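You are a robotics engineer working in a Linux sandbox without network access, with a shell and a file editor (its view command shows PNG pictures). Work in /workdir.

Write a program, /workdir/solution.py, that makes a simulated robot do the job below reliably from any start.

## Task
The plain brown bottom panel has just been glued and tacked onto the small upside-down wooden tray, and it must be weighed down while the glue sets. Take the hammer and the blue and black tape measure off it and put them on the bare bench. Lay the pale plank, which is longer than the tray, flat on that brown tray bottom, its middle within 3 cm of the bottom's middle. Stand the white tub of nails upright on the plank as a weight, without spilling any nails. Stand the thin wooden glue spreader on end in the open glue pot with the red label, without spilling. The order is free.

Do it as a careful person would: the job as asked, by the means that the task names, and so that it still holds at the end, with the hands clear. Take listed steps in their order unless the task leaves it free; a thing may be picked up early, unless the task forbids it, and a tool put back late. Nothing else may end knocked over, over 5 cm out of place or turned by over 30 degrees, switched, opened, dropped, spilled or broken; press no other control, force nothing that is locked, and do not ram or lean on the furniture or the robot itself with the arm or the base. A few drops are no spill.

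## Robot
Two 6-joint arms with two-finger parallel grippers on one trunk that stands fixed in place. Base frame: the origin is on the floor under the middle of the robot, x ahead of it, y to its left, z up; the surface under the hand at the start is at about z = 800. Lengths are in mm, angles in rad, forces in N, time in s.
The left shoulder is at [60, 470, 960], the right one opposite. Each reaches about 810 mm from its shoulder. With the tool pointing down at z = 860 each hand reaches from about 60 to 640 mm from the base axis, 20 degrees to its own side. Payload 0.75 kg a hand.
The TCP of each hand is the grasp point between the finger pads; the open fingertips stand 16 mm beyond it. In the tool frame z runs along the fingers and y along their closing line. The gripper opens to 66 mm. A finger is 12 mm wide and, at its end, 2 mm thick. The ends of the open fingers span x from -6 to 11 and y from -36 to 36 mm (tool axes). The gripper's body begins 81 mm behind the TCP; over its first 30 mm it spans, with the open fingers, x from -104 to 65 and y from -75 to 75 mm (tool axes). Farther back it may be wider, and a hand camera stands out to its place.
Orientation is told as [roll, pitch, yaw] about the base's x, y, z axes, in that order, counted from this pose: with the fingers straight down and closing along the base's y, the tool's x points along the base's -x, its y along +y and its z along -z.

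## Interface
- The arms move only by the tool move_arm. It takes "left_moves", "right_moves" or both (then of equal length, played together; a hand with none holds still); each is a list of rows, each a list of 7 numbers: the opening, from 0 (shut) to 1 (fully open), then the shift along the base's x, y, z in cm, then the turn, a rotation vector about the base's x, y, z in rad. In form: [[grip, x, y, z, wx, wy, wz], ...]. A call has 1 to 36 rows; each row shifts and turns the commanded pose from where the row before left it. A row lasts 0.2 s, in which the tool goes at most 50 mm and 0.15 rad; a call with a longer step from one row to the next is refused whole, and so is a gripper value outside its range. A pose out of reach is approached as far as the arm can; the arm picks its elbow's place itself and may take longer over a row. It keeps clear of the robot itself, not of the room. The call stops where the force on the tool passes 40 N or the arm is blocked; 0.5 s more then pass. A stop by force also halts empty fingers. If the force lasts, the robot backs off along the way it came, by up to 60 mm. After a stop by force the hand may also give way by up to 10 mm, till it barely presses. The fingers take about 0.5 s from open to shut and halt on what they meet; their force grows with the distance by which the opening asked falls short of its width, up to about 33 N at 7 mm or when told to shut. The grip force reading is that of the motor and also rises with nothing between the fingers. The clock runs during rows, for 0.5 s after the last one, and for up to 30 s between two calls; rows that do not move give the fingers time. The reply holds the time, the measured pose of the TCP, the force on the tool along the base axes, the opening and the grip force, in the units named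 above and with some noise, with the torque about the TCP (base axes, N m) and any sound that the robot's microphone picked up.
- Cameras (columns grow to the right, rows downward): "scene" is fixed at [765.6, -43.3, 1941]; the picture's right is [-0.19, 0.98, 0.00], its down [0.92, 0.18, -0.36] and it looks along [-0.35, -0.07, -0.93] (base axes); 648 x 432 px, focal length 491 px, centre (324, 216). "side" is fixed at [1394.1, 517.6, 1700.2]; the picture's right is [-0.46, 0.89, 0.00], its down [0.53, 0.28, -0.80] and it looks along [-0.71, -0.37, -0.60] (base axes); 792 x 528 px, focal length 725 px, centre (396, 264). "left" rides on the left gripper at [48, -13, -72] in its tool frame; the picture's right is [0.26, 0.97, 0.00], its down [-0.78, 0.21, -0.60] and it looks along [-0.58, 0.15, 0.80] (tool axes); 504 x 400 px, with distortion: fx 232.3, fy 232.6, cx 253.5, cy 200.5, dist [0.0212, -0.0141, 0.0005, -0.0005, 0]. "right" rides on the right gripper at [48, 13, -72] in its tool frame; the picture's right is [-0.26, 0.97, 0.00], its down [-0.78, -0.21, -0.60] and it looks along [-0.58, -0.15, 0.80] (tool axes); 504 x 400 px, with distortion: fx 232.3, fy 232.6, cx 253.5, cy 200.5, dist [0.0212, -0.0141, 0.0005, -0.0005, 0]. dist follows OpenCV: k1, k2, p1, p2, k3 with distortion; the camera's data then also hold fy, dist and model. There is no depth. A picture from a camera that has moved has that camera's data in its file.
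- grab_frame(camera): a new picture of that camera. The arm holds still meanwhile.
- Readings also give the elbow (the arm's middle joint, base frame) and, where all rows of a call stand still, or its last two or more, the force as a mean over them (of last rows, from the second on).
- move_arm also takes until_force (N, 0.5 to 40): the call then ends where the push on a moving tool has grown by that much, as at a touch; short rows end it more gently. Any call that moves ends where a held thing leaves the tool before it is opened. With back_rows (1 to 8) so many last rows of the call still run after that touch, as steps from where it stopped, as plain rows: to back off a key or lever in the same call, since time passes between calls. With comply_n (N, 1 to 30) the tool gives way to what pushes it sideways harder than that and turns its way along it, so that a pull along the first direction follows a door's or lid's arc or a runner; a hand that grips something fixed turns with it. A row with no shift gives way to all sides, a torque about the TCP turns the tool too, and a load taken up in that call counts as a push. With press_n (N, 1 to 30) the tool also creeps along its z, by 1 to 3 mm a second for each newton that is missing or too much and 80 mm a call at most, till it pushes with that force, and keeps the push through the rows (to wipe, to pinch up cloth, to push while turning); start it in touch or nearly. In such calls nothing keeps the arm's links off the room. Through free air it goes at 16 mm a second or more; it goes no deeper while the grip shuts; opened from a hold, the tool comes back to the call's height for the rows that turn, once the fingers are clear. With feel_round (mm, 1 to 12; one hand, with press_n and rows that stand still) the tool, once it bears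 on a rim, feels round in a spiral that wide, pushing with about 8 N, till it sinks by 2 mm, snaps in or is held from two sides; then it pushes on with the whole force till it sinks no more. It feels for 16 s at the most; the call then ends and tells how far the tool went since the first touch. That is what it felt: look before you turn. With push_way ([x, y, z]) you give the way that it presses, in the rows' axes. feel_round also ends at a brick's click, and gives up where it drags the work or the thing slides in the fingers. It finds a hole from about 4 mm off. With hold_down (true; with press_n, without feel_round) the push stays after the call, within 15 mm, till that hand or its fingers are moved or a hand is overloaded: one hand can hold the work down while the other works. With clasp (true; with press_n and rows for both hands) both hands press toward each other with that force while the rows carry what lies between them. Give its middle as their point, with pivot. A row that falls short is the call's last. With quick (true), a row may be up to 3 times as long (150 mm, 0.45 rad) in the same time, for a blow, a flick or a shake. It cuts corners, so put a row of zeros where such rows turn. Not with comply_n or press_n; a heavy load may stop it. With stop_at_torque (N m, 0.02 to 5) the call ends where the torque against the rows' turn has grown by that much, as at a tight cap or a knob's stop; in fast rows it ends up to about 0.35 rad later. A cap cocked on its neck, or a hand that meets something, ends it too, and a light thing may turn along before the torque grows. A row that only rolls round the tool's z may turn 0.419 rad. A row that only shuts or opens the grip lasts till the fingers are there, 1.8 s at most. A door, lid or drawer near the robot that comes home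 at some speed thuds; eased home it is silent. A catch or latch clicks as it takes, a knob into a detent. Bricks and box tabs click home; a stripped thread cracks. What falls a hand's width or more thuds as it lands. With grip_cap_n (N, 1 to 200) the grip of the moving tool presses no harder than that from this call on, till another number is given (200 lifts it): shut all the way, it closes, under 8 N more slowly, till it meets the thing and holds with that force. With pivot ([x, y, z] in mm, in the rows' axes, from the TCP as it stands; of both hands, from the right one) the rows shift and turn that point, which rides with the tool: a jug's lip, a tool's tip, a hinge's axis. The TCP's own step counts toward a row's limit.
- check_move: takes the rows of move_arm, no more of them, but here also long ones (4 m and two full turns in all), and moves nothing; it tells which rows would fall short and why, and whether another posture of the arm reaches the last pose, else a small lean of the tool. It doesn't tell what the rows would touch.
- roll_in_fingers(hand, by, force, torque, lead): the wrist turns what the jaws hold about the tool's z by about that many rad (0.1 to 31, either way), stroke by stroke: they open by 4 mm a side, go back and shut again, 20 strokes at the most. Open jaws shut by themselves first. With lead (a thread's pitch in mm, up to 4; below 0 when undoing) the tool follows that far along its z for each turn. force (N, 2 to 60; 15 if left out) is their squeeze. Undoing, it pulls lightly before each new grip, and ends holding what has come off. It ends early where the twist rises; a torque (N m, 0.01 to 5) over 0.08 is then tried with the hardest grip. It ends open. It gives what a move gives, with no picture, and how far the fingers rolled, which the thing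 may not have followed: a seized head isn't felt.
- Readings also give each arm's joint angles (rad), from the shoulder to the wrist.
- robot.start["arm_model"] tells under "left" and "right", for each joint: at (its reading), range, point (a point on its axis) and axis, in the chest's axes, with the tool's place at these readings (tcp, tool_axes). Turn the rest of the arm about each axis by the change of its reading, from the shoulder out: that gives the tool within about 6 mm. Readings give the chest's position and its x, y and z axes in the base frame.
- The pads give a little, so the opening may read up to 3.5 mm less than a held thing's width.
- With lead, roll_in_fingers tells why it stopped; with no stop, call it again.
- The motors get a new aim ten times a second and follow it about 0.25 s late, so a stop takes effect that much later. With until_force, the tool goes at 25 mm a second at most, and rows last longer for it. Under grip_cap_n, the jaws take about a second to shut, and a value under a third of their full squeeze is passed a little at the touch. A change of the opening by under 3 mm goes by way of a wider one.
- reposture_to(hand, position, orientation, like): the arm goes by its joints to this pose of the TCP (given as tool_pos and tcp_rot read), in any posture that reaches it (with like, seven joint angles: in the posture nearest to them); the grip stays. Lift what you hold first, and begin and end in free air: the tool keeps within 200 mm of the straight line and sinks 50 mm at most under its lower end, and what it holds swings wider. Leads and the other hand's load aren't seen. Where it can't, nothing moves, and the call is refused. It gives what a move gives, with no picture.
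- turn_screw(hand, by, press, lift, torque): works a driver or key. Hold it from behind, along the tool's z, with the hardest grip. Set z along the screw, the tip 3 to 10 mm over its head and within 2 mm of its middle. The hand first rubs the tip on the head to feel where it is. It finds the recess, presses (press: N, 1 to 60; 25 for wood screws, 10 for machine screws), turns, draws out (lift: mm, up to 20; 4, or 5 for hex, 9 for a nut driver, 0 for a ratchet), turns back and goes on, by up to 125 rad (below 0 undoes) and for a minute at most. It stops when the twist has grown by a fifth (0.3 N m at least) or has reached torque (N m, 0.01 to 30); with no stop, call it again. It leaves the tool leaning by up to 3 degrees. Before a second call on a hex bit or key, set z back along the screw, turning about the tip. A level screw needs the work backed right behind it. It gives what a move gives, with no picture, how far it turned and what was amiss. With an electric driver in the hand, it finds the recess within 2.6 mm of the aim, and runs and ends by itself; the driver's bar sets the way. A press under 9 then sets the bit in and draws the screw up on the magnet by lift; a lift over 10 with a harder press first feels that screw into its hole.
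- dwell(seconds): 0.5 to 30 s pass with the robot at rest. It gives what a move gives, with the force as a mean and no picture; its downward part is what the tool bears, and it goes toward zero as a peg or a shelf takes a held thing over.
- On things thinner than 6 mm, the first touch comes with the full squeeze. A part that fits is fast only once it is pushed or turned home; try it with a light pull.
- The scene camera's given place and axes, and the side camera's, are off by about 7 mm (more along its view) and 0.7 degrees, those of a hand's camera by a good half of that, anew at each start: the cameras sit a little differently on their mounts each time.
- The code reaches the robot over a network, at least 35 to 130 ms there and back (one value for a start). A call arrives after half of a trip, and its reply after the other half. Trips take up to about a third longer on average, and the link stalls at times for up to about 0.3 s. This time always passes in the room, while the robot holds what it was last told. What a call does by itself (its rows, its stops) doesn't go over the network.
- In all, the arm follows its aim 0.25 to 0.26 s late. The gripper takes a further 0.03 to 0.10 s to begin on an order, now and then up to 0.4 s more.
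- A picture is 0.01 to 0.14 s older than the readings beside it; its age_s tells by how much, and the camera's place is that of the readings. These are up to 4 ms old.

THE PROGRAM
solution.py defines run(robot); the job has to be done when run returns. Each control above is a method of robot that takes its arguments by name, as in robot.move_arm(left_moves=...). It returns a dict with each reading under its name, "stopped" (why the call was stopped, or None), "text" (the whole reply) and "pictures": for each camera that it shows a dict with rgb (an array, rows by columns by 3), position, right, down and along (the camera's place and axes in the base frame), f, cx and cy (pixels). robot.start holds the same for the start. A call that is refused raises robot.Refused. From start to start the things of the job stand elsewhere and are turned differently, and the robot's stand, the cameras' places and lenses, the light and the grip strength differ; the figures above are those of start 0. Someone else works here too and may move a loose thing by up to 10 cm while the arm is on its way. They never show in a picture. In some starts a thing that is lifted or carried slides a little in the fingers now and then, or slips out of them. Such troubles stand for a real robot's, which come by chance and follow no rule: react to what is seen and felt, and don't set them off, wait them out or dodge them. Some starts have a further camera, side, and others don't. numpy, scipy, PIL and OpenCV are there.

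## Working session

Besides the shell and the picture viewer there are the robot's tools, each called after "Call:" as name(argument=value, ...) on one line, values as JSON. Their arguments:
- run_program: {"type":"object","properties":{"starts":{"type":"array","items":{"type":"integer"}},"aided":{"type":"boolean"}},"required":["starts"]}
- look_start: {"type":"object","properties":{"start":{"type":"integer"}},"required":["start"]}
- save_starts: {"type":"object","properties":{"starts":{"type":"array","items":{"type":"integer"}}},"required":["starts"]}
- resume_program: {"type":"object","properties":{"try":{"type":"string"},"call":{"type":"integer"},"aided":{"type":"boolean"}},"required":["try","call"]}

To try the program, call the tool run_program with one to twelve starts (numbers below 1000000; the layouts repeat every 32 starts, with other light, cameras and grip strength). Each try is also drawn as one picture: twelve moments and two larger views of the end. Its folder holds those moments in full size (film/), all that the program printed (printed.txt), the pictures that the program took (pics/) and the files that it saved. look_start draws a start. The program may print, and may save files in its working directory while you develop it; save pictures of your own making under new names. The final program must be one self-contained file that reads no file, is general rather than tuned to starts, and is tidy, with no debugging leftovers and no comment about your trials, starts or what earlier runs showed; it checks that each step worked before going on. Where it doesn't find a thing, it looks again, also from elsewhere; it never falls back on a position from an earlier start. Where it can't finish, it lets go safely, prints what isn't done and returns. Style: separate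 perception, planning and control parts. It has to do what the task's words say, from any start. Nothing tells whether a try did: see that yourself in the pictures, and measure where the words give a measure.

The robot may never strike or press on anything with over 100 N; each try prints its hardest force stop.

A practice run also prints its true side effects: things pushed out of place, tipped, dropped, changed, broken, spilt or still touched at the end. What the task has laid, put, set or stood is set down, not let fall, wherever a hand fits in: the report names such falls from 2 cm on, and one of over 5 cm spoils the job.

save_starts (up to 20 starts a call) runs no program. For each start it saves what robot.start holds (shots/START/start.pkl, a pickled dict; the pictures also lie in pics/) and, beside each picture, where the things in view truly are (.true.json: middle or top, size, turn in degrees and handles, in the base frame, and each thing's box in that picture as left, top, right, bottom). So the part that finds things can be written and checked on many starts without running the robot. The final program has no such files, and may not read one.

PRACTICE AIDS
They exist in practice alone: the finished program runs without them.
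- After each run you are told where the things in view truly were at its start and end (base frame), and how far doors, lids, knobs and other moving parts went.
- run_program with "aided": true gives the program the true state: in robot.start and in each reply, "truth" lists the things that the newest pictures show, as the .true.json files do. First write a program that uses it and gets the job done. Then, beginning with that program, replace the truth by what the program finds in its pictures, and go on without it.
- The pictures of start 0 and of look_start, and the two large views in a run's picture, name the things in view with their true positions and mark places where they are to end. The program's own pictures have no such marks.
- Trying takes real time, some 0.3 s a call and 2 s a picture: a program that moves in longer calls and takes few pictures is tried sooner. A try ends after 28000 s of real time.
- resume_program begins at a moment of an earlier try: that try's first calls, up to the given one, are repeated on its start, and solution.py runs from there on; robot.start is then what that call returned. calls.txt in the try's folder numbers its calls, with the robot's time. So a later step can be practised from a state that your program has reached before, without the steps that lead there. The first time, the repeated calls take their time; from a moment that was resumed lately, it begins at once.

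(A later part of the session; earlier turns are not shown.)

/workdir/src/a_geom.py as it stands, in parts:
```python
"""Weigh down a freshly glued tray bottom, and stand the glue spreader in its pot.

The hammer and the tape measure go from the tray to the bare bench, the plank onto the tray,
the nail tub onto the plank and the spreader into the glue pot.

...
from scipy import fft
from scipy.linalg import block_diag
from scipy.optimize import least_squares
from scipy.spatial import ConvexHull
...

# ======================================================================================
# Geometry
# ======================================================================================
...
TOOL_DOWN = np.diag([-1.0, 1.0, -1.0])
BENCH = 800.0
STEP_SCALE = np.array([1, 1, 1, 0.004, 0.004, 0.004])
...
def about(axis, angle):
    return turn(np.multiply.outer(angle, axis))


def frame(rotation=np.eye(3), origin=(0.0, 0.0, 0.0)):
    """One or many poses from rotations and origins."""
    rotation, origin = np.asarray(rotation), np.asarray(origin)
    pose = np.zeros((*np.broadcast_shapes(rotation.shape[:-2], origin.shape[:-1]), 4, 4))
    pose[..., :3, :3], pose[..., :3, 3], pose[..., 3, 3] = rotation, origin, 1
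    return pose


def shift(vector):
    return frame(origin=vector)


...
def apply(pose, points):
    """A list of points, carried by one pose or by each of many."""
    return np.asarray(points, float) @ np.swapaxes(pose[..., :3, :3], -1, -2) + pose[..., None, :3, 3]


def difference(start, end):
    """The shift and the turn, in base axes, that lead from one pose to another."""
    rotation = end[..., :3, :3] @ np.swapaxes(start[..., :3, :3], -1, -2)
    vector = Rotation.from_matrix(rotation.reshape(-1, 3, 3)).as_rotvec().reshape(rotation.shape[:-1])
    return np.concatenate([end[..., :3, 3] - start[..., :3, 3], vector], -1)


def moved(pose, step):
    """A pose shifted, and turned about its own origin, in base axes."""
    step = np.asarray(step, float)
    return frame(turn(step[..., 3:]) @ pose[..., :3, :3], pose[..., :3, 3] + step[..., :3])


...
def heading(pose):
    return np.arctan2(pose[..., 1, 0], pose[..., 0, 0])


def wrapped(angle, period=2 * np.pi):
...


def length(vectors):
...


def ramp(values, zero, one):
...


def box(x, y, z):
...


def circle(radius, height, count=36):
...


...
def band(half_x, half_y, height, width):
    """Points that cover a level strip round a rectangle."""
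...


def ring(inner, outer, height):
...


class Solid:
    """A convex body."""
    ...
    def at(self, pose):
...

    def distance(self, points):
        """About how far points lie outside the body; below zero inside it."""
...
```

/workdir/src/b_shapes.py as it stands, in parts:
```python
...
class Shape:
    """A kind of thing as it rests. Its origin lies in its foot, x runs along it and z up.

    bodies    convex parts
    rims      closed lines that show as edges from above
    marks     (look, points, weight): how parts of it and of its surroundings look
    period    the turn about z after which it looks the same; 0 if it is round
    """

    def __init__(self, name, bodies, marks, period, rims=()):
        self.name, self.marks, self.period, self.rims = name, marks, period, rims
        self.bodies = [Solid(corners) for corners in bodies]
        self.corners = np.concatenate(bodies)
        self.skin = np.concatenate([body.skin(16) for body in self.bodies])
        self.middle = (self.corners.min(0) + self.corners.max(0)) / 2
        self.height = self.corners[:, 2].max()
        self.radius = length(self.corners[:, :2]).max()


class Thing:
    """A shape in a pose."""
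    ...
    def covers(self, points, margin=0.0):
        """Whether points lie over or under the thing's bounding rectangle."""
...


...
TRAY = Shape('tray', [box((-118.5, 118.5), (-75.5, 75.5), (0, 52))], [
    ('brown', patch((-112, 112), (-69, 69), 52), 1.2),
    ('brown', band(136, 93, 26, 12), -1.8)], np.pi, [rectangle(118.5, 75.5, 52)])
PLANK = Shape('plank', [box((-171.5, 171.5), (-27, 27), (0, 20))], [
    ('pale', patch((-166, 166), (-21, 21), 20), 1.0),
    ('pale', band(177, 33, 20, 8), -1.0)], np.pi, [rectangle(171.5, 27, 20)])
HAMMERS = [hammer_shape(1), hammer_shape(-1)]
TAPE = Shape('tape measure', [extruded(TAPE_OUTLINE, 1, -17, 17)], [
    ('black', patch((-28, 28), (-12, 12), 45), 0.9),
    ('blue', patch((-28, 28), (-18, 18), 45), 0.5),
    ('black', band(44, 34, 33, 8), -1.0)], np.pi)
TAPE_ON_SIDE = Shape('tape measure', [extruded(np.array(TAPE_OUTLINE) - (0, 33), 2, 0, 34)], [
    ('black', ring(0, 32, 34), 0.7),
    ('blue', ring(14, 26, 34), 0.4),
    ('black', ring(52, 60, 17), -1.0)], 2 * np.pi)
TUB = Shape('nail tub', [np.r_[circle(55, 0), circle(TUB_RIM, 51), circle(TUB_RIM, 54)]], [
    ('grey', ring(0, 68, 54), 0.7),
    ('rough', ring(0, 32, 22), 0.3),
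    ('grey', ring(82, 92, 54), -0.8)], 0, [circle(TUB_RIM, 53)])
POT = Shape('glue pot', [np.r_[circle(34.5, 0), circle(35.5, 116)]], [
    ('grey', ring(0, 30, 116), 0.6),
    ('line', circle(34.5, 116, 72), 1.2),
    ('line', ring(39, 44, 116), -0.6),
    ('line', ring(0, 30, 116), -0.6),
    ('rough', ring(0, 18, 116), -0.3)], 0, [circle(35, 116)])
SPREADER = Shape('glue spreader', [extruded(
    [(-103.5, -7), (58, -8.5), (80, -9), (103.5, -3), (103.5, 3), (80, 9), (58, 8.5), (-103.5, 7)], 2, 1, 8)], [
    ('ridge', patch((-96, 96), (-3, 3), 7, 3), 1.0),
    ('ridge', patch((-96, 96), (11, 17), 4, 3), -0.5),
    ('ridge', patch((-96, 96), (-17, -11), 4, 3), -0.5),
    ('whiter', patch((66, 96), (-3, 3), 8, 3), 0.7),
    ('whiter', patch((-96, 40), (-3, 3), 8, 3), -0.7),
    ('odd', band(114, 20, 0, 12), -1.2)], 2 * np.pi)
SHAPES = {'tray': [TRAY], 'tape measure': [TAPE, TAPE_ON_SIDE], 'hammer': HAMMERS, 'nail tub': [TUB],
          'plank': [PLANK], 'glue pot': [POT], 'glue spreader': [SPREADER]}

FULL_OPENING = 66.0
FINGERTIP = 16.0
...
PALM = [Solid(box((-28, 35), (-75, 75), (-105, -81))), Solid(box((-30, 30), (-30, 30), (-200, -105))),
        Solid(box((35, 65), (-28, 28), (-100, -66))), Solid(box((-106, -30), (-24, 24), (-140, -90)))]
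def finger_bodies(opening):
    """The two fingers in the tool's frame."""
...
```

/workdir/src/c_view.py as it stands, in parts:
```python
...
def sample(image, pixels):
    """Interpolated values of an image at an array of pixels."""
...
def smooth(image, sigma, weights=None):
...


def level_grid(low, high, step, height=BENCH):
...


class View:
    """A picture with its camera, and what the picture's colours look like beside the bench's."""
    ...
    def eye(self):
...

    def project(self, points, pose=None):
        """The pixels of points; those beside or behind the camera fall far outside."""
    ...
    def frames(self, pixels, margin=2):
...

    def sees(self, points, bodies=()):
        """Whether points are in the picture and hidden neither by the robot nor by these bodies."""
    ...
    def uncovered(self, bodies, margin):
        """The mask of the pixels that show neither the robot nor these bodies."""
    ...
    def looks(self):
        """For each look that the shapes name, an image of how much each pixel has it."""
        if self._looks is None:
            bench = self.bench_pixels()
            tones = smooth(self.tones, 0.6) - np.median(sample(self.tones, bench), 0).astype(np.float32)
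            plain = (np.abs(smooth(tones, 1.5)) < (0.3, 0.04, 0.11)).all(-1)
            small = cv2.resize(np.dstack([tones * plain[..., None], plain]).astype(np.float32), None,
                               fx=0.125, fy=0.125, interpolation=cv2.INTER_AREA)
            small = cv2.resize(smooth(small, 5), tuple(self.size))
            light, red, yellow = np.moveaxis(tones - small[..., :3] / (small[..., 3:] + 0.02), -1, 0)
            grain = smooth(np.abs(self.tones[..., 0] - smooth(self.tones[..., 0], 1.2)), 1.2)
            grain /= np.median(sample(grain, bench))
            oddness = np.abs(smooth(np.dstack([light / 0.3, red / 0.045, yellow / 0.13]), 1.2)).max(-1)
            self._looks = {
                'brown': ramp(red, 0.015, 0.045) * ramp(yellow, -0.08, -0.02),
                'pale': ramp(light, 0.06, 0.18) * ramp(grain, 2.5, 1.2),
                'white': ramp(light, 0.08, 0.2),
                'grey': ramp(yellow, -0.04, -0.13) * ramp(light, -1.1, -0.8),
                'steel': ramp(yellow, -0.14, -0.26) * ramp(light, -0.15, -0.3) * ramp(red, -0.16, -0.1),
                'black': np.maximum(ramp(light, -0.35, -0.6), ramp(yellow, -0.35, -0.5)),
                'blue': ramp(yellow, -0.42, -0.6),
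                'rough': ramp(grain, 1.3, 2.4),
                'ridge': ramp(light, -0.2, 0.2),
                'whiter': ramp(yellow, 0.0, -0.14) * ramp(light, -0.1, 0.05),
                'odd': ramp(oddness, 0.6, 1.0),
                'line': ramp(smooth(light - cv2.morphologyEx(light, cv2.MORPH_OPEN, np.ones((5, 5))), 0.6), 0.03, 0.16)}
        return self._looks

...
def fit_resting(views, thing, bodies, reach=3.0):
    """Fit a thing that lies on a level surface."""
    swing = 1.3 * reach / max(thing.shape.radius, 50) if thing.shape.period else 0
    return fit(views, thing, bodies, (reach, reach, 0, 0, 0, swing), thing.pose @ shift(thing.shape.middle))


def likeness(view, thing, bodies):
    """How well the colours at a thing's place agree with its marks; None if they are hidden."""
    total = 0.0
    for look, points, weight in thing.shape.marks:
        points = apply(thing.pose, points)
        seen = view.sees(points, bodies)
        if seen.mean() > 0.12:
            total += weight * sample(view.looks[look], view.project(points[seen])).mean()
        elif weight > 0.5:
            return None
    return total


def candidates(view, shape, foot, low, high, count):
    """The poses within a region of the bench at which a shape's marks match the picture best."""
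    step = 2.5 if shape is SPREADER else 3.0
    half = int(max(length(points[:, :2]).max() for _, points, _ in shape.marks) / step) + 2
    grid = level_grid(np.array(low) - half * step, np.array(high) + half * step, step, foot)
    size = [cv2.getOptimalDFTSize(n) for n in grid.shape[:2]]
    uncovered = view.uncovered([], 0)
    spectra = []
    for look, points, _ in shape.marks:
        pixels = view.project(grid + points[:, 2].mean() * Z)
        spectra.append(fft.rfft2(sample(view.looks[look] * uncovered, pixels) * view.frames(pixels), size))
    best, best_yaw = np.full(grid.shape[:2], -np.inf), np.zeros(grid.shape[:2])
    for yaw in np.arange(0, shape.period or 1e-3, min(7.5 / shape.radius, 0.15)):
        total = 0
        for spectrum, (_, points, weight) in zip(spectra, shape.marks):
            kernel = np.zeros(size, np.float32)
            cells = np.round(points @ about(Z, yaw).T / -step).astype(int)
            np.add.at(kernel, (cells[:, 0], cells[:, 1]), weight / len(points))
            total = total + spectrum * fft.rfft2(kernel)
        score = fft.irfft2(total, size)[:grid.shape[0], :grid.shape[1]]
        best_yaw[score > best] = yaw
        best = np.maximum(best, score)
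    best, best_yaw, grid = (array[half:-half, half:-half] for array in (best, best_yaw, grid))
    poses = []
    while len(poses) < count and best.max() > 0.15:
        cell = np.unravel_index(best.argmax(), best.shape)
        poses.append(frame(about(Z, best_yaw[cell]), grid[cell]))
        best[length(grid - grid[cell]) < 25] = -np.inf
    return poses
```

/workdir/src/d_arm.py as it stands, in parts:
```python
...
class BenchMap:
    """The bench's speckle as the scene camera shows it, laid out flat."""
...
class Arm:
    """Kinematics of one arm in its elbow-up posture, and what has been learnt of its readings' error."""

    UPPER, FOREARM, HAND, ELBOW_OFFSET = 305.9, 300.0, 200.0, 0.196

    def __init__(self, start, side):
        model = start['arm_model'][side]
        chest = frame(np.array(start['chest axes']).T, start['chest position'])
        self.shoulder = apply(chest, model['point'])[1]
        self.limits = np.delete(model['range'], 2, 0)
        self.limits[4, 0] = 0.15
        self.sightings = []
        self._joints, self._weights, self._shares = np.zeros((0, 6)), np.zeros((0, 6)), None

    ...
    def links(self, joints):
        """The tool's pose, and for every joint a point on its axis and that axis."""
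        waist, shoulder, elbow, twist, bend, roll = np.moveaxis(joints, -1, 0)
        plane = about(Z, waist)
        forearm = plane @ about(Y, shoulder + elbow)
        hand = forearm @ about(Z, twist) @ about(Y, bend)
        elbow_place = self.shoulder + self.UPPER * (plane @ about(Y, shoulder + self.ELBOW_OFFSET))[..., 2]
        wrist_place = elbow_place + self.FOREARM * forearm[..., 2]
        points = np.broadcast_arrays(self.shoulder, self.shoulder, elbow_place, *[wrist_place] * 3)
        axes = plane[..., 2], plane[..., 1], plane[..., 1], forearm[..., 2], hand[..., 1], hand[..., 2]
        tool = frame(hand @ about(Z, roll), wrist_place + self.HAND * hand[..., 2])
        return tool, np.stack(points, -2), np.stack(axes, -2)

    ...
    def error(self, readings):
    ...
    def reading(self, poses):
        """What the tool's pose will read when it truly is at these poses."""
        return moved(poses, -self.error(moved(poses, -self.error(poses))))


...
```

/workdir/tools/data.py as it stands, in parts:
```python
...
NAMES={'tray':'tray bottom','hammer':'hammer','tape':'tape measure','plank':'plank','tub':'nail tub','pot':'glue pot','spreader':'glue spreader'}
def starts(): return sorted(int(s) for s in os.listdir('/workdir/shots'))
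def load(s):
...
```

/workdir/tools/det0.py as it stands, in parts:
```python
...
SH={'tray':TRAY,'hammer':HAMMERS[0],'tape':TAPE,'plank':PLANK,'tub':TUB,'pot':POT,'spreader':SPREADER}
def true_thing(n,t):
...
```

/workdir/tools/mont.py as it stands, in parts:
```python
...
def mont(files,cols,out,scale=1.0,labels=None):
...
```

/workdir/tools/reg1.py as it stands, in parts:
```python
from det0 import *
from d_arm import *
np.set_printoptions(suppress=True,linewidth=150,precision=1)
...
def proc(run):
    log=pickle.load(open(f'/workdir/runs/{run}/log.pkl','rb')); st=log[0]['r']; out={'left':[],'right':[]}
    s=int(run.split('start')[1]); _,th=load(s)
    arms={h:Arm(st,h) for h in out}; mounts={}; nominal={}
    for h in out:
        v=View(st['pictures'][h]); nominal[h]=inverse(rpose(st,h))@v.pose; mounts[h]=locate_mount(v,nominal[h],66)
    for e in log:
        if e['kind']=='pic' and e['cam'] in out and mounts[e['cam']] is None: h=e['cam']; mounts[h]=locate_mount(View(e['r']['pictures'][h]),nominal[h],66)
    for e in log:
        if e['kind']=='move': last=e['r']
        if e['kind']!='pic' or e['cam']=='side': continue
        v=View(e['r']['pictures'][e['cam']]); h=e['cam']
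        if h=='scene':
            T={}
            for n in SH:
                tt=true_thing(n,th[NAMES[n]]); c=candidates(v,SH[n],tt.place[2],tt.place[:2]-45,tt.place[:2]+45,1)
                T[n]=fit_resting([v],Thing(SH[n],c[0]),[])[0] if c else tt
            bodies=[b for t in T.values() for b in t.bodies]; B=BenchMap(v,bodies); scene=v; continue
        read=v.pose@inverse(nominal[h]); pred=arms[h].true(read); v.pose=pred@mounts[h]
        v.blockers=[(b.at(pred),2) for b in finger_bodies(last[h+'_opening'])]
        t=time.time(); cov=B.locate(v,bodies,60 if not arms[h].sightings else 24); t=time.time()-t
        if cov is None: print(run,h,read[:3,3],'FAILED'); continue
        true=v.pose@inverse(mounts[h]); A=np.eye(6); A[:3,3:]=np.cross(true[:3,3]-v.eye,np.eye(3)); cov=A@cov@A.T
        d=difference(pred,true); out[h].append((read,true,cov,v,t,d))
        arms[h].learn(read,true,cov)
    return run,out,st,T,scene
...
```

```bash
cd /workdir; python3 - <<'E'
p='src/d_arm.py'; s=open(p).read()
a=s.index("# ======================================================================================\n# Arm model")
head=s[:a].rstrip()+"\n"
open('src/d_hand_view.py','w').write(head)
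p='src/a_geom.py'; s=open(p).read(); s=s.replace("from scipy.linalg import block_diag\n",""); open(p,'w').write(s)
p='src/c_view.py'; s=open(p).read()
s=s.replace("""                'line': ramp(""","""                'flat': ramp(smooth(grain, 2.5), 0.55, 0.35),
                'line': ramp(""")
s=s.replace("""thing.pose @ shift(thing.shape.middle))""","""thing.pose @ shift(thing.shape.middle), 0.001)""")
open(p,'w').write(s)
E
rm src/d_arm.py
cat > src/e_world.py <<'E'
from d_hand_view import *


class World:
    """Where the things of the job are, and where the bench is bare."""

    REGION = np.array([(200, -750), (850, 750)])
    RESTS_ON = {'tape measure': ['tray'], 'hammer': ['tray'], 'plank': ['tray'], 'nail tub': ['plank', 'tray']}
    LEAST_SCORE = {'tray': 0.7, 'plank': 0.9, 'nail tub': 1.0, 'tape measure': 0.95, 'hammer': 0.82,
                   'glue pot': 0.8, 'glue spreader': 0.8}
    ROOM_GRID = level_grid((150, -950), (950, 950), 5)

    def __init__(self):
        self.things = {}
        self.map = self._room = None

    def bodies(self, *but):
        return [body for name, thing in self.things.items() if name not in but for body in thing.bodies]

    def support(self, thing):
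        """The thing that another rests on; None for the bench."""
        for name in self.RESTS_ON.get(thing.name, []):
            if name in self.things and abs(self.things[name].top - thing.place[2]) < 8:
                return self.things[name]
        return None

    def room(self, points):
        """How far points are from the nearest spot that is not bare bench."""
        return sample(self._room, (points[..., :2] - self.ROOM_GRID[0, 0, :2])[..., ::-1] / 5)

    def chart(self, scene):
        """Map the bench's speckle and its bare parts from a picture of the scene camera."""
        self.map = BenchMap(scene, self.bodies())
        pixels = scene.project(self.ROOM_GRID)
        foreign = np.maximum(scene.looks['odd'], scene.looks['flat'])
        bare = (smooth(sample(foreign, pixels), 0.8) < 0.5) & scene.frames(pixels)
        bare &= sample(scene.uncovered(self.bodies(), 0), pixels) > 0.5
        self._room = 5 * cv2.distanceTransform(bare.astype(np.uint8), cv2.DIST_L2, 5)

    def update(self, names, views):
        """Find these things anew in the views. One that should show there and does not is forgotten."""
        for name in (name for name in SHAPES if name in names):
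            known, found = self.things.get(name), None
            if known:
                refitted, score = self._rate(known, views)
                if score is None:
                    continue
                nearby = known.place[:2] + np.array([[-130], [130]])
                found = self._search(name, views[:1], views, nearby, refitted, score + 0.06)
            found = found or self._search(name, views, views, self.REGION)
            if found:
                self.things[name] = found
            else:
                self.things.pop(name, None)

    def _rate(self, thing, views):
        """Fit a thing and score it; the score is None if too little of it shows."""
        others = self.bodies(thing.name)
        thing, edges = fit_resting(views, thing, others)
        colours = [value for value in (likeness(view, thing, others) for view in views) if value is not None]
        return thing, edges + np.mean(colours) / 2 if edges and colours else None

    def _search(self, name, sources, views, region, best=None, best_score=0.0):
        supports = [self.things[other] for other in self.RESTS_ON.get(name, []) if other in self.things]
        for view, shape, support in product(sources, SHAPES[name], [None] + supports):
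            low, high = region
            if support:
                low = np.maximum(low, support.bodies[0].low[:2] - shape.radius / 2)
                high = np.minimum(high, support.bodies[0].high[:2] + shape.radius / 2)
            if (high - low < 6).any():
                continue
            for pose in candidates(view, shape, support.top if support else BENCH, low, high, 4):
                thing, score = self._rate(Thing(shape, pose), views)
                if (score or 0) > best_score and self._possible(thing, support):
                    best, best_score = thing, score
        return best if best_score > self.LEAST_SCORE[name] else None

    def _possible(self, thing, support):
        """Whether a thing is borne by its support and runs through none of the things found before it."""
        earlier = list(SHAPES)[:list(SHAPES).index(thing.name)]
        skin = apply(thing.pose, thing.shape.skin)
        if any(body.distance(skin).min() < -7 for name in earlier if name in self.things
               for body in self.things[name].bodies):
            return False
        return support is None or support.covers(apply(thing.pose, [thing.shape.middle]), 10)[0]
E
python3 - <<'E'
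p='/workdir/src/b_shapes.py'; s=open(p).read()
a=s.index("SHAPES = {"); b=s.index("FULL_OPENING = ")
s=s[:a]+"""SHAPES = {'tray': [TRAY], 'plank': [PLANK], 'nail tub': [TUB], 'tape measure': [TAPE, TAPE_ON_SIDE],
          'hammer': HAMMERS, 'glue pot': [POT], 'glue spreader': [SPREADER]}

"""+s[b:]
open(p,'w').write(s)
E
cat > src/f_arm.py <<'E'
from e_world import *


# ======================================================================================
# Planning
# ======================================================================================

class Arm:
    """Kinematics of one arm in its elbow-up posture, and what has been learnt of its readings' error."""

    UPPER, FOREARM, HAND, ELBOW_OFFSET = 305.9, 300.0, 200.0, 0.196
    EASY_STRETCH, FULL_STRETCH = 550.0, 592.0

    def __init__(self, start, side):
        model = start['arm_model'][side]
        chest = frame(np.array(start['chest axes']).T, start['chest position'])
        self.side = side
        self.shoulder = apply(chest, model['point'])[1]
        self.limits = np.delete(model['range'], 2, 0)
        self.limits[4, 0] = 0.2
        count = len(self._causes(np.zeros(6)))
        self._amounts, self._doubt = np.zeros(count), np.eye(count)

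    def joints(self, poses):
        """The joint angles for tool poses."""
        x, y, z = np.moveaxis(self._wrist(poses), -1, 0)
        cosine = (x * x + y * y + z * z - self.UPPER ** 2 - self.FOREARM ** 2) / (2 * self.UPPER * self.FOREARM)
        bend = np.arccos(np.clip(cosine, -1, 1))
        upper = np.arctan2(np.hypot(x, y), z) - np.arctan2(np.sin(bend), self.UPPER / self.FOREARM + np.cos(bend))
        waist = np.arctan2(y, x)
        wrist = about(Y, -upper - bend) @ about(Z, -waist) @ poses[..., :3, :3]
        return np.stack([waist, upper - self.ELBOW_OFFSET, bend + self.ELBOW_OFFSET,
                         np.arctan2(wrist[..., 1, 2], wrist[..., 0, 2]), np.arccos(np.clip(wrist[..., 2, 2], -1, 1)),
                         np.arctan2(wrist[..., 2, 1], -wrist[..., 2, 0])], -1)

    def _wrist(self, poses):
        return poses[..., :3, 3] - self.HAND * poses[..., :3, 2] - self.shoulder

    def links(self, joints):
        """The tool's pose, and for every joint a point on its axis and that axis."""
        waist, shoulder, elbow, twist, bend, roll = np.moveaxis(joints, -1, 0)
        plane = about(Z, waist)
        forearm = plane @ about(Y, shoulder + elbow)
        hand = forearm @ about(Z, twist) @ about(Y, bend)
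        elbow_place = self.shoulder + self.UPPER * (plane @ about(Y, shoulder + self.ELBOW_OFFSET))[..., 2]
        wrist_place = elbow_place + self.FOREARM * forearm[..., 2]
        points = np.broadcast_arrays(self.shoulder, self.shoulder, elbow_place, *[wrist_place] * 3)
        axes = plane[..., 2], plane[..., 1], plane[..., 1], forearm[..., 2], hand[..., 1], hand[..., 2]
        tool = frame(hand @ about(Z, roll), wrist_place + self.HAND * hand[..., 2])
        return tool, np.stack(points, -2), np.stack(axes, -2)

    def strain(self, poses):
        """A cost for holding the tool in each pose: 0 well within reach, infinite beyond it."""
        readings = moved(poses, -self._error(poses))
        joints, wrist = self.joints(readings), self._wrist(readings)
        tightness = np.stack([ramp(length(wrist), self.EASY_STRETCH, self.FULL_STRETCH),
                              ramp(np.minimum(joints - self.limits[:, 0], self.limits[:, 1] - joints).min(-1), 0.4, 0.12),
                              ramp(length(wrist[..., :2]), 190, 110), ramp(length(wrist), 240, 170)])
        return np.where(tightness.max(0) < 1, 2 * (tightness ** 2).sum(0), np.inf)

    def _causes(self, joints):
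        """The error of the tool's pose that a usual amount of each of its causes gives."""
        tool, points, axes = self.links(joints)
        place, middle = tool[..., None, :3, 3], np.array([450, 0, BENCH])
        tool_axes = np.swapaxes(tool[..., :3, :3], -1, -2)
        base_axes = np.broadcast_to(np.eye(3), tool_axes.shape)

        def shifted(ways):
            return np.concatenate([ways, 0 * ways], -1)

        def turned(axes, points):
            return np.concatenate([np.cross(axes, place - points), axes], -1)

        map_error = 12 * shifted(base_axes), 0.005 * turned(base_axes, middle), 0.007 * shifted(place - middle)
        joint_zeros = 0.025 * turned(axes, points)
        sag = (0.003 * turned(axes, points) * length((place - points)[..., :2])[..., None] / 400)[..., 1:3, :]
        mount_error = shifted(tool_axes), 0.003 * turned(tool_axes, place)
        return np.concatenate([*map_error, joint_zeros, sag, *mount_error], -2)

    def learn(self, reading, true, covariance):
        """Take in where the tool truly was at a reading, by a Kalman filter."""
        causes = self._causes(self.joints(reading))
        self._doubt += 0.002 * np.eye(len(causes))
        total = causes.T @ self._doubt @ causes + covariance + np.diag((0.5 * STEP_SCALE) ** 2)
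        gain = self._doubt @ causes @ np.linalg.inv(total)
        self._amounts += gain @ (difference(reading, true) - self._amounts @ causes)
        self._doubt -= gain @ total @ gain.T

    def doubt(self, reading):
        """How far, in mm, the bench may lie from where the hand's camera expects it."""
        causes = self._causes(self.joints(reading))
        return length(np.sqrt(np.diag(causes.T @ self._doubt @ causes)) / STEP_SCALE)

    def _error(self, readings):
        return self._amounts @ self._causes(self.joints(readings))

    def true(self, readings):
        return moved(readings, self._error(readings))

    def reading(self, poses):
        """What the tool's pose will read when it truly is at these poses."""
        return moved(poses, -self._error(moved(poses, -self._error(poses))))
E
cat > tools/world0.py <<'E'
from det0 import *
from f_arm import *
import e_world
def rpose(r,h): return frame(Rotation.from_euler('xyz',r[h+'_tcp_rot']).as_matrix()@TOOL_DOWN, r[h+'_tool_pos'])
def arm_bodies(arm,pose):
    pts=arm.links(arm.joints(pose))[1]; cube=box(*[(-35,35)]*3)
    return [Solid(np.r_[a+cube,b+cube]) for a,b in (pts[1:3],pts[2:4])]+[b.at(pose) for b in PALM+finger_bodies(66)]
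def one(s):
    d,th=load(s); v=View(d['pictures']['scene'])
    v.blockers=[(b,12) for h in('left','right') for b in arm_bodies(Arm(d,h),rpose(d,h))]
    w=World(); t=time.time(); w.update(SHAPES,[v]); t=time.time()-t; w.chart(v); msg=''; sc={}
    for n in SH:
        if NAMES[n] not in th: continue
        tt=true_thing(n,th[NAMES[n]]); vis=v.sees(apply(tt.pose,tt.shape.skin)).mean(); f=w.things.get(tt.name)
        if f is None:
            if vis>0.85: msg+=f' {n} missed(vis {vis:.2f})'
            continue
        e=length(f.place-tt.place); ey=abs(wrapped(heading(f.pose)-heading(tt.pose),SH[n].period)) if SH[n].period else 0
        score=w._rate(f,[v])[1]
        if e>45 or ey>0.2 or abs(f.place[2]-tt.place[2])>5 or (f.shape is TAPE_ON_SIDE): msg+=f' {n} WRONG(vis {vis:.2f} at {f.place.round()} e {e:.0f} {ey:.2f} score {score and round(score,2)})'
        elif score and vis>.85: sc[n]=score
    im=sample(v.rgb,v.project(World.ROOM_GRID))[...,::-1].copy(); im[w._room<1]=im[w._room<1]*0.5+np.array([0,0,127]); im[w._room>20]=im[w._room>20]*0.8+np.array([0,50,0])
    return s,msg,t,sc,im
if __name__=='__main__':
    res=Pool(2).map(one,starts()[:int(sys.argv[1])])
    for s,m,t,sc,im in res:
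        if m: print(s,m)
    print('time',np.mean([r[2] for r in res]))
    for n in SH: print(n,np.percentile([r[3][n] for r in res if n in r[3]],[0,5,50,100]).round(2))
    mont([r[4] for r in res[:28]],4,'/workdir/view/bare.png',labels=[r[0] for r in res])
E
cd tools; export OMP_NUM_THREADS=1; time python3 world0.py 40
```

```text
0  tape missed(vis 1.00)
3  tape WRONG(vis 0.70 at [425.  -4. 852.] e 30 0.25 score 1.06) plank WRONG(vis 0.46 at [263. 153. 800.] e 80 0.01 score 1.26)
4  pot WRONG(vis 0.38 at [629. 393. 800.] e 316 0.00 score 0.91)
6  tape missed(vis 1.00)
7  plank WRONG(vis 0.17 at [ 294. -238.  800.] e 92 0.02 score 1.29)
8  tape WRONG(vis 1.00 at [228. 125. 800.] e 369 0.17 score None)
10  pot missed(vis 1.00)
11  tape missed(vis 1.00) pot WRONG(vis 0.49 at [629. 423. 800.] e 364 0.00 score 1.01) spreader WRONG(vis 0.12 at [ 421. -642.  800.] e 1083 1.05 score 1.06)
12  pot WRONG(vis 0.16 at [642. 409. 800.] e 400 0.00 score 1.11)
13  tape missed(vis 1.00)
15  tape missed(vis 1.00)
17  pot WRONG(vis 0.16 at [644. 434. 800.] e 478 0.00 score 1.1)
18  tape missed(vis 1.00) pot WRONG(vis 0.34 at [651. 418. 800.] e 374 0.00 score 0.99) spreader WRONG(vis 1.00 at [ 541. -651.  800.] e 1127 1.79 score 1.16)
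19  spreader WRONG(vis 0.52 at [ 564. -712.  800.] e 996 3.13 score 1.01)
20  plank WRONG(vis 0.53 at [ 273. -234.  800.] e 126 0.02 score 1.31)
22  tape missed(vis 0.87) pot WRONG(vis 0.55 at [643. 352. 800.] e 356 0.00 score 0.97)
23  tape WRONG(vis 1.00 at [ 511. -151.  852.] e 4 0.03 score 0.99) pot WRONG(vis 0.00 at [657. 375. 800.] e 365 0.00 score 0.94)
26  tape missed(vis 1.00)
27  pot WRONG(vis 0.54 at [613. 437. 800.] e 334 0.00 score 0.95)
28  pot WRONG(vis 0.00 at [657. 433. 800.] e 452 0.00 score 1.06)
29  spreader WRONG(vis 0.00 at [719. 428. 800.] e 334 0.09 score 1.11)
32  pot WRONG(vis 0.33 at [664. 430. 800.] e 392 0.00 score 0.94)
34  pot WRONG(vis 0.00 at [604. 389. 800.] e 338 0.00 score 1.03)
35  tape missed(vis 1.00)
36  pot WRONG(vis 0.34 at [579. 414. 800.] e 284 0.00 score 1.2)
39  tape WRONG(vis 0.77 at [ 448. -146.  852.] e 32 0.40 score 1.06) pot WRONG(vis 0.13 at [605. 419. 800.] e 327 0.00 score 1.03)
time 6.583092826604843
tray [0.98 1.07 1.17 1.25]
hammer [0.98 1.03 1.15 1.24]
tape [1.14 1.15 1.25 1.3 ]
plank [1.16 1.17 1.23 1.28]
tub [1.27 1.28 1.31 1.33]
pot [0.94 1.07 1.23 1.43]
spreader [1.1  1.11 1.18 1.29]
real	2m23.120s
user	4m32.658s
sys	0m2.343s
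```

View /workdir/view/bare.png

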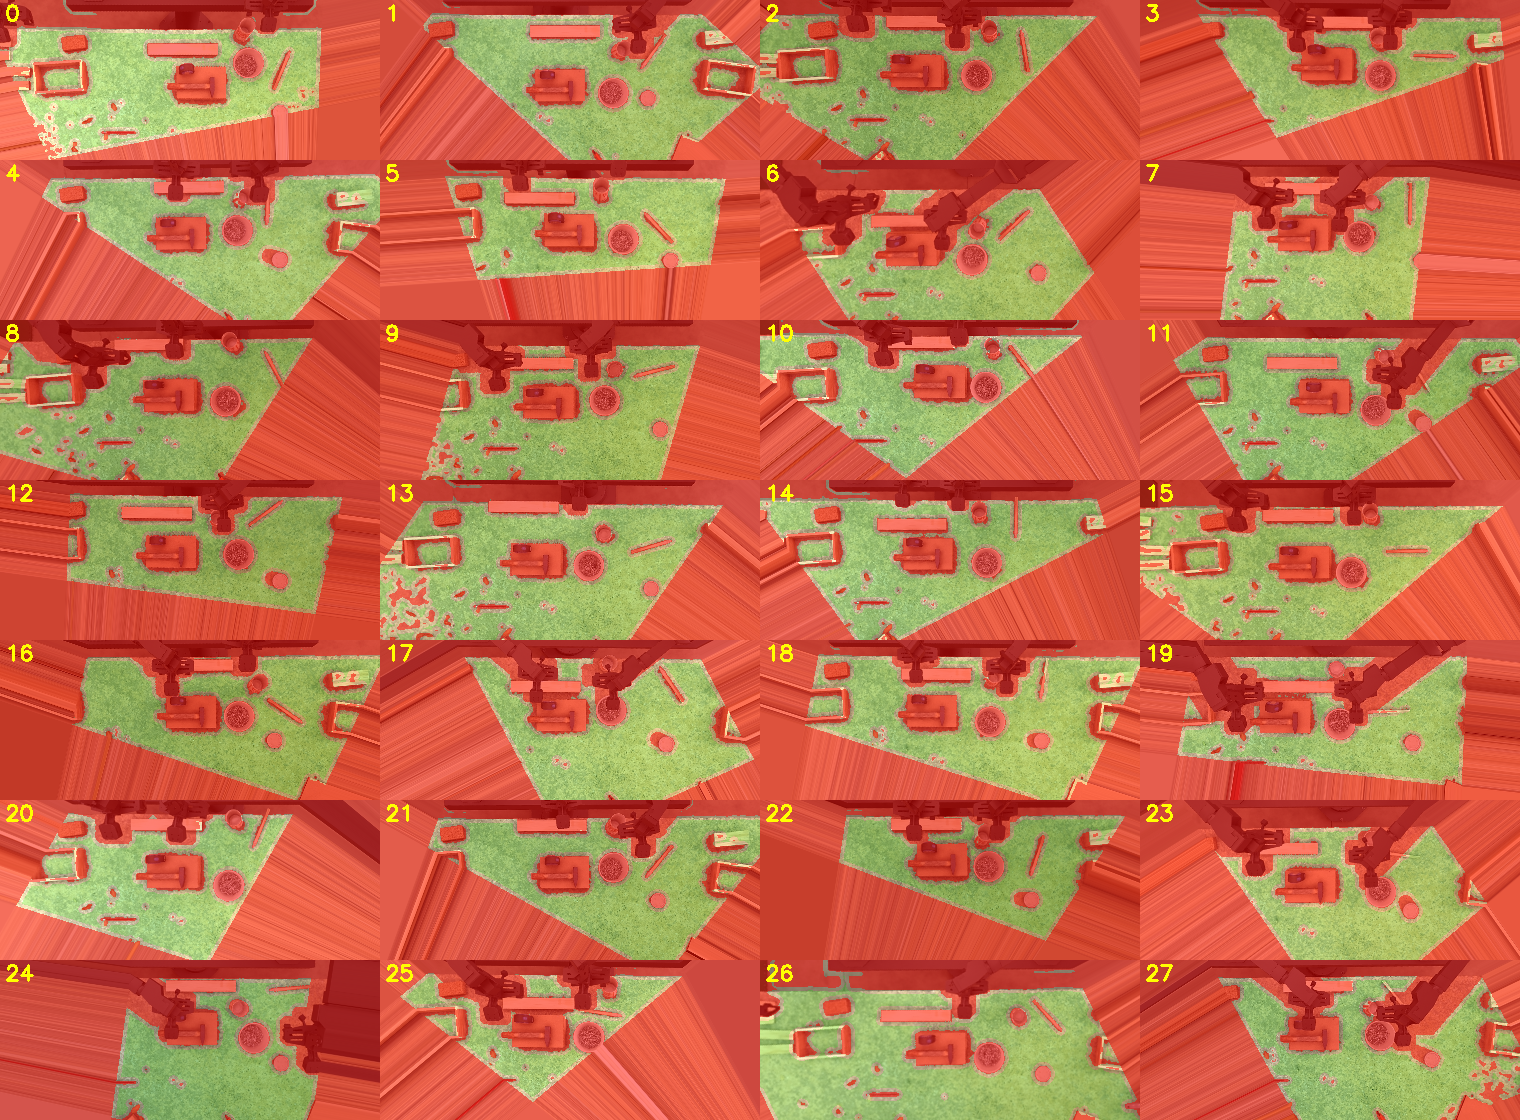

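```bash
cd /workdir; python3 - <<'E'
p='src/e_world.py'; s=open(p).read()
s=s.replace("""        others = self.bodies(thing.name)
        thing, edges""","""        others = [body for body in self.bodies(thing.name) if body.high[2] > thing.place[2] + 3]
        thing, edges""")
open(p,'w').write(s)
p='src/b_shapes.py'; s=open(p).read()
s=s.replace("""    ('odd', band(114, 20, 0, 12), -1.2)]""","""    ('black', band(104, 8, 0, 10), -1.5),
    ('odd', band(114, 20, 0, 12), -1.2)]""")
open(p,'w').write(s)
E
cd tools; export OMP_NUM_THREADS=1; cat > /tmp/t.py <<'E'
import sys; sys.path.insert(0,'/workdir/tools')
from world0 import *
np.set_printoptions(suppress=True,linewidth=150,precision=2)
for s in (10,18,8,23):
    d,th=load(s); v=View(d['pictures']['scene'])
    v.blockers=[(b,12) for h in('left','right') for b in arm_bodies(Arm(d,h),rpose(d,h))]
    w=World(); w.update(SHAPES,[v]); print(s,{n:(t.place.round().tolist(),w._rate(t,[v])[1]) for n,t in w.things.items() if n[0]=='g' or n[:3]=='tap'})
    if s==10:
        for p in candidates(v,POT,800,*World.REGION,4): t,sc=w._rate(Thing(POT,p),[v]); print('  ',t.place,sc,w._possible(t,None))
        print(th['glue pot'])
E_=[]
g=level_grid((240,-450),(650,620),15).reshape(-1,3)
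for s in starts():
    d,th=load(s); v=View(d['pictures']['scene']); E_.append(v.eye)
    v.blockers=[(b,12) for h,k in(('left',1),('right',-1)) for b in arm_bodies(Arm(d,h),frame(about(Z,1.2*k)@TOOL_DOWN,(130,770*k,1120)))]
    fr=v.frames(v.project(g)); hid=fr&~v.sees(g)
    if hid.any(): print(s,v.eye.round(),hid.mean().round(2),g[hid].min(0),g[hid].max(0))
print(np.min(E_,0),np.max(E_,0))
E
python3 /tmp/t.py
```

```text
10 {'tape measure': ([409.0, -99.0, 852.0], np.float64(1.2806425392627716)), 'glue spreader': ([360.0, 359.0, 800.0], np.float64(1.147556185722351))}
   [303.24 212.27 800.  ] 0.7889318466186523 True
   [485.66 200.06 800.  ] 0.571184366941452 False
   [504.45 137.59 800.  ] 0.6767376363277435 False
   [457.67 192.19 800.  ] 0.6464418917894363 False
{'name': 'glue pot', 'centre': [311.0, 205.0, 858.0], 'size': [70.0, 70.0, 116.0], 'yaw': -142.0, 'tilt': 0, 'foot_top_z': [800.0, 916.0], 'box': [439, 275, 472, 330]}
18 {'tape measure': ([457.0, -149.0, 852.0], np.float64(1.255642831325531)), 'glue pot': ([651.0, 418.0, 800.0], np.float64(0.9942808747291565)), 'glue spreader': ([342.0, 466.0, 800.0], np.float64(1.1317927837371826))}
8 {'tape measure': ([472.0, -139.0, 852.0], np.float64(1.2210142612457275)), 'glue pot': ([274.0, 212.0, 800.0], np.float64(1.2268448173999786)), 'glue spreader': ([397.0, 421.0, 800.0], np.float64(1.1831817626953125))}
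23 {'tape measure': ([516.0, -148.0, 852.0], np.float64(1.251668244600296)), 'glue pot': ([657.0, 375.0, 800.0], np.float64(0.9415783584117889))}
[  -9.8 -341.5 1746.2] [ 771.4  512.9 2246.5]
```

```bash
cd /workdir; python3 - <<'E'
p='src/b_shapes.py'; s=open(p).read()
s=s.replace("""    ('rough', ring(0, 18, 116), -0.3)], 0, [circle(35, 116)])""","""    ('rough', ring(0, 18, 116), -0.3)], 0, [circle(35, 116)],
    [('red', np.concatenate([circle(36, height) for height in range(20, 100, 8)]), 0.5)])""")
s=s.replace("""    marks     (look, points, weight): how parts of it and of its surroundings look
    period    the turn about z after which it looks the same; 0 if it is round
""","""    marks     (look, points, weight): how level parts of it and of its surroundings look
    period    the turn about z after which it looks the same; 0 if it is round
    rims      closed lines that show as edges from above
    labels    marks on its sides
""").replace("""    bodies    convex parts
    rims      closed lines that show as edges from above
""","""    bodies    convex parts
""")
s=s.replace("period, rims=()):\n        self.name, self.marks, self.period, self.rims = name, marks, period, rims","period, rims=(), labels=()):\n        self.name, self.marks, self.period, self.rims, self.labels = name, marks, period, rims, labels")
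open(p,'w').write(s)
p='src/c_view.py'; s=open(p).read()
s=s.replace("""    for look, points, weight in thing.shape.marks:
        points = apply(thing.pose, points)
        seen = view.sees(points, bodies)
""","""    for marks, own in ((thing.shape.marks, []), (thing.shape.labels, thing.bodies)):
      for look, points, weight in marks:
        points = apply(thing.pose, points)
        seen = view.sees(points, bodies + own)
""")
a=s.index("def likeness"); b=s.index("def candidates")
s=s[:a]+'''def likeness(view, thing, bodies):
    """How well the colours at a thing's place agree with its marks; None if they are hidden."""
    total = 0.0
    marks = [(*mark, []) for mark in thing.shape.marks] + [(*mark, thing.bodies) for mark in thing.shape.labels]
    for look, points, weight, own in marks:
        points = apply(thing.pose, points)
        seen = view.sees(points, bodies + own)
        if seen.mean() > 0.15:
            total += weight * sample(view.looks[look], view.project(points[seen])).mean()
        elif weight > 0.5:
            return None
    return total


'''+s[b:]
s=s.replace("""                'white': ramp(light, 0.08, 0.2),
""","""                'red': ramp(smooth(red, 1.5), 0.04, 0.14),
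""")
open(p,'w').write(s)
p='src/b_shapes.py'; s=open(p).read(); s=s.replace("circle(36, height)","circle(37.5, height)"); open(p,'w').write(s)
E
cd tools; sed -i 's/from d_arm import/from f_arm import/; s/arms\[h\].sightings/out[h]/' reg1.py; export OMP_NUM_THREADS=1; python3 reg1.py >/tmp/o.txt; cat > /tmp/t.py <<'E'
import sys; sys.path.insert(0,'/workdir/tools')
from reg1 import *
res=pickle.load(open('/tmp/reg1.pkl','rb')); G={n:[] for n in SH}; rng=np.random.default_rng(0)
P=np.array([o[5] for r in res for h in r[1] for o in r[1][h][3:]]); print('pred err 50/95/max',np.percentile(length(P[:,:3]),[50,95,100]),np.degrees(np.percentile(length(P[:,3:]),[50,95,100])))
def f(r):
    run,out,st,T,scene=r; w=World(); w.things={t.name:t for t in T.values()}; R=[]
    for h in out:
        for o in out[h]:
            v=o[3]
            for n,t in T.items():
                others=[b for b in w.bodies(t.name) if b.high[2]>t.place[2]+3]
                lk=likeness(v,t,others)
                if lk is None: continue
                t2,e=fit_resting([v],t,others); lk=likeness(v,t2,others)
                if not e or lk is None: continue
                a=rng.uniform(0,7); t3,s3=w._rate(Thing(t.shape,shift(np.array([np.cos(a),np.sin(a),0])*rng.uniform(25,70))@t.pose),[v])
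                R.append((n,length(v.eye-t.place),e,lk,length(t2.place-t.place),s3 or 0))
    return R
for R in Pool(2).map(f,res):
    for n,*x in R: G[n].append(x)
np.set_printoptions(precision=2)
for n in G:
    A=np.array(G[n]).reshape(-1,5)
    for name,m in (('near',A[:,0]<280),('far',A[:,0]>=280)):
        if m.sum(): B=A[m]; pc=lambda a:np.percentile(a,[0,10,50,100]); print(n,name,m.sum(),'edge',pc(B[:,1]),'like',pc(B[:,2]),'shift',pc(B[:,3])[2:],'displaced',pc(B[:,4])[2:])
E
python3 /tmp/t.py
```

```text
pred err 50/95/max [0.8 3.6 7. ] [0.1 0.6 1.1]
tray near 2 edge [0.6  0.61 0.62 0.64] like [0.53 0.55 0.61 0.68] shift [0.75 1.17] displaced [0.35 0.55]
tray far 66 edge [0.46 0.62 0.66 0.74] like [-0.82  0.09  0.51  1.14] shift [1.58 4.13] displaced [0.45 1.24]
hammer near 6 edge [0.68 0.69 0.72 0.76] like [0.94 0.95 0.97 0.97] shift [2.01 4.89] displaced [0.46 0.78]
hammer far 53 edge [0.38 0.67 0.71 0.79] like [-0.1   0.31  0.62  0.95] shift [2.92 7.78] displaced [0.42 0.88]
tape near 16 edge [0.68 0.73 0.77 0.81] like [0.3  0.35 0.51 0.87] shift [2.21 5.43] displaced [0.44 0.75]
tape far 37 edge [0.65 0.76 0.79 0.85] like [0.24 0.27 0.51 0.89] shift [2.69 8.3 ] displaced [0.43 1.06]
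plank near 12 edge [0.67 0.7  0.78 0.83] like [0.38 0.86 0.96 1.  ] shift [1.24 6.43] displaced [0.27 1.3 ]
plank far 45 edge [0.6  0.66 0.74 0.83] like [0.67 0.88 0.96 1.  ] shift [1.99 5.68] displaced [0.37 1.32]
tub near 9 edge [0.69 0.77 0.8  0.81] like [0.97 0.97 0.98 0.99] shift [0.59 1.2 ] displaced [0.42 0.62]
tub far 61 edge [0.58 0.67 0.75 0.81] like [0.22 0.59 0.81 1.  ] shift [ 1.65 10.61] displaced [0.49 1.2 ]
pot near 4 edge [0.61 0.61 0.67 0.73] like [0.68 0.7  0.78 1.51] shift [1.29 1.77] displaced [0.45 0.58]
pot far 26 edge [0.54 0.58 0.67 0.75] like [0.57 0.63 0.81 1.48] shift [1.89 5.81] displaced [0.49 1.06]
spreader near 11 edge [0.55 0.59 0.63 0.67] like [0.9  0.99 1.05 1.28] shift [2.63 5.48] displaced [0.24 1.02]
spreader far 26 edge [0.53 0.56 0.62 0.75] like [-1.23  0.65  1.08  1.61] shift [4.79 9.9 ] displaced [0.24 1.11]
```

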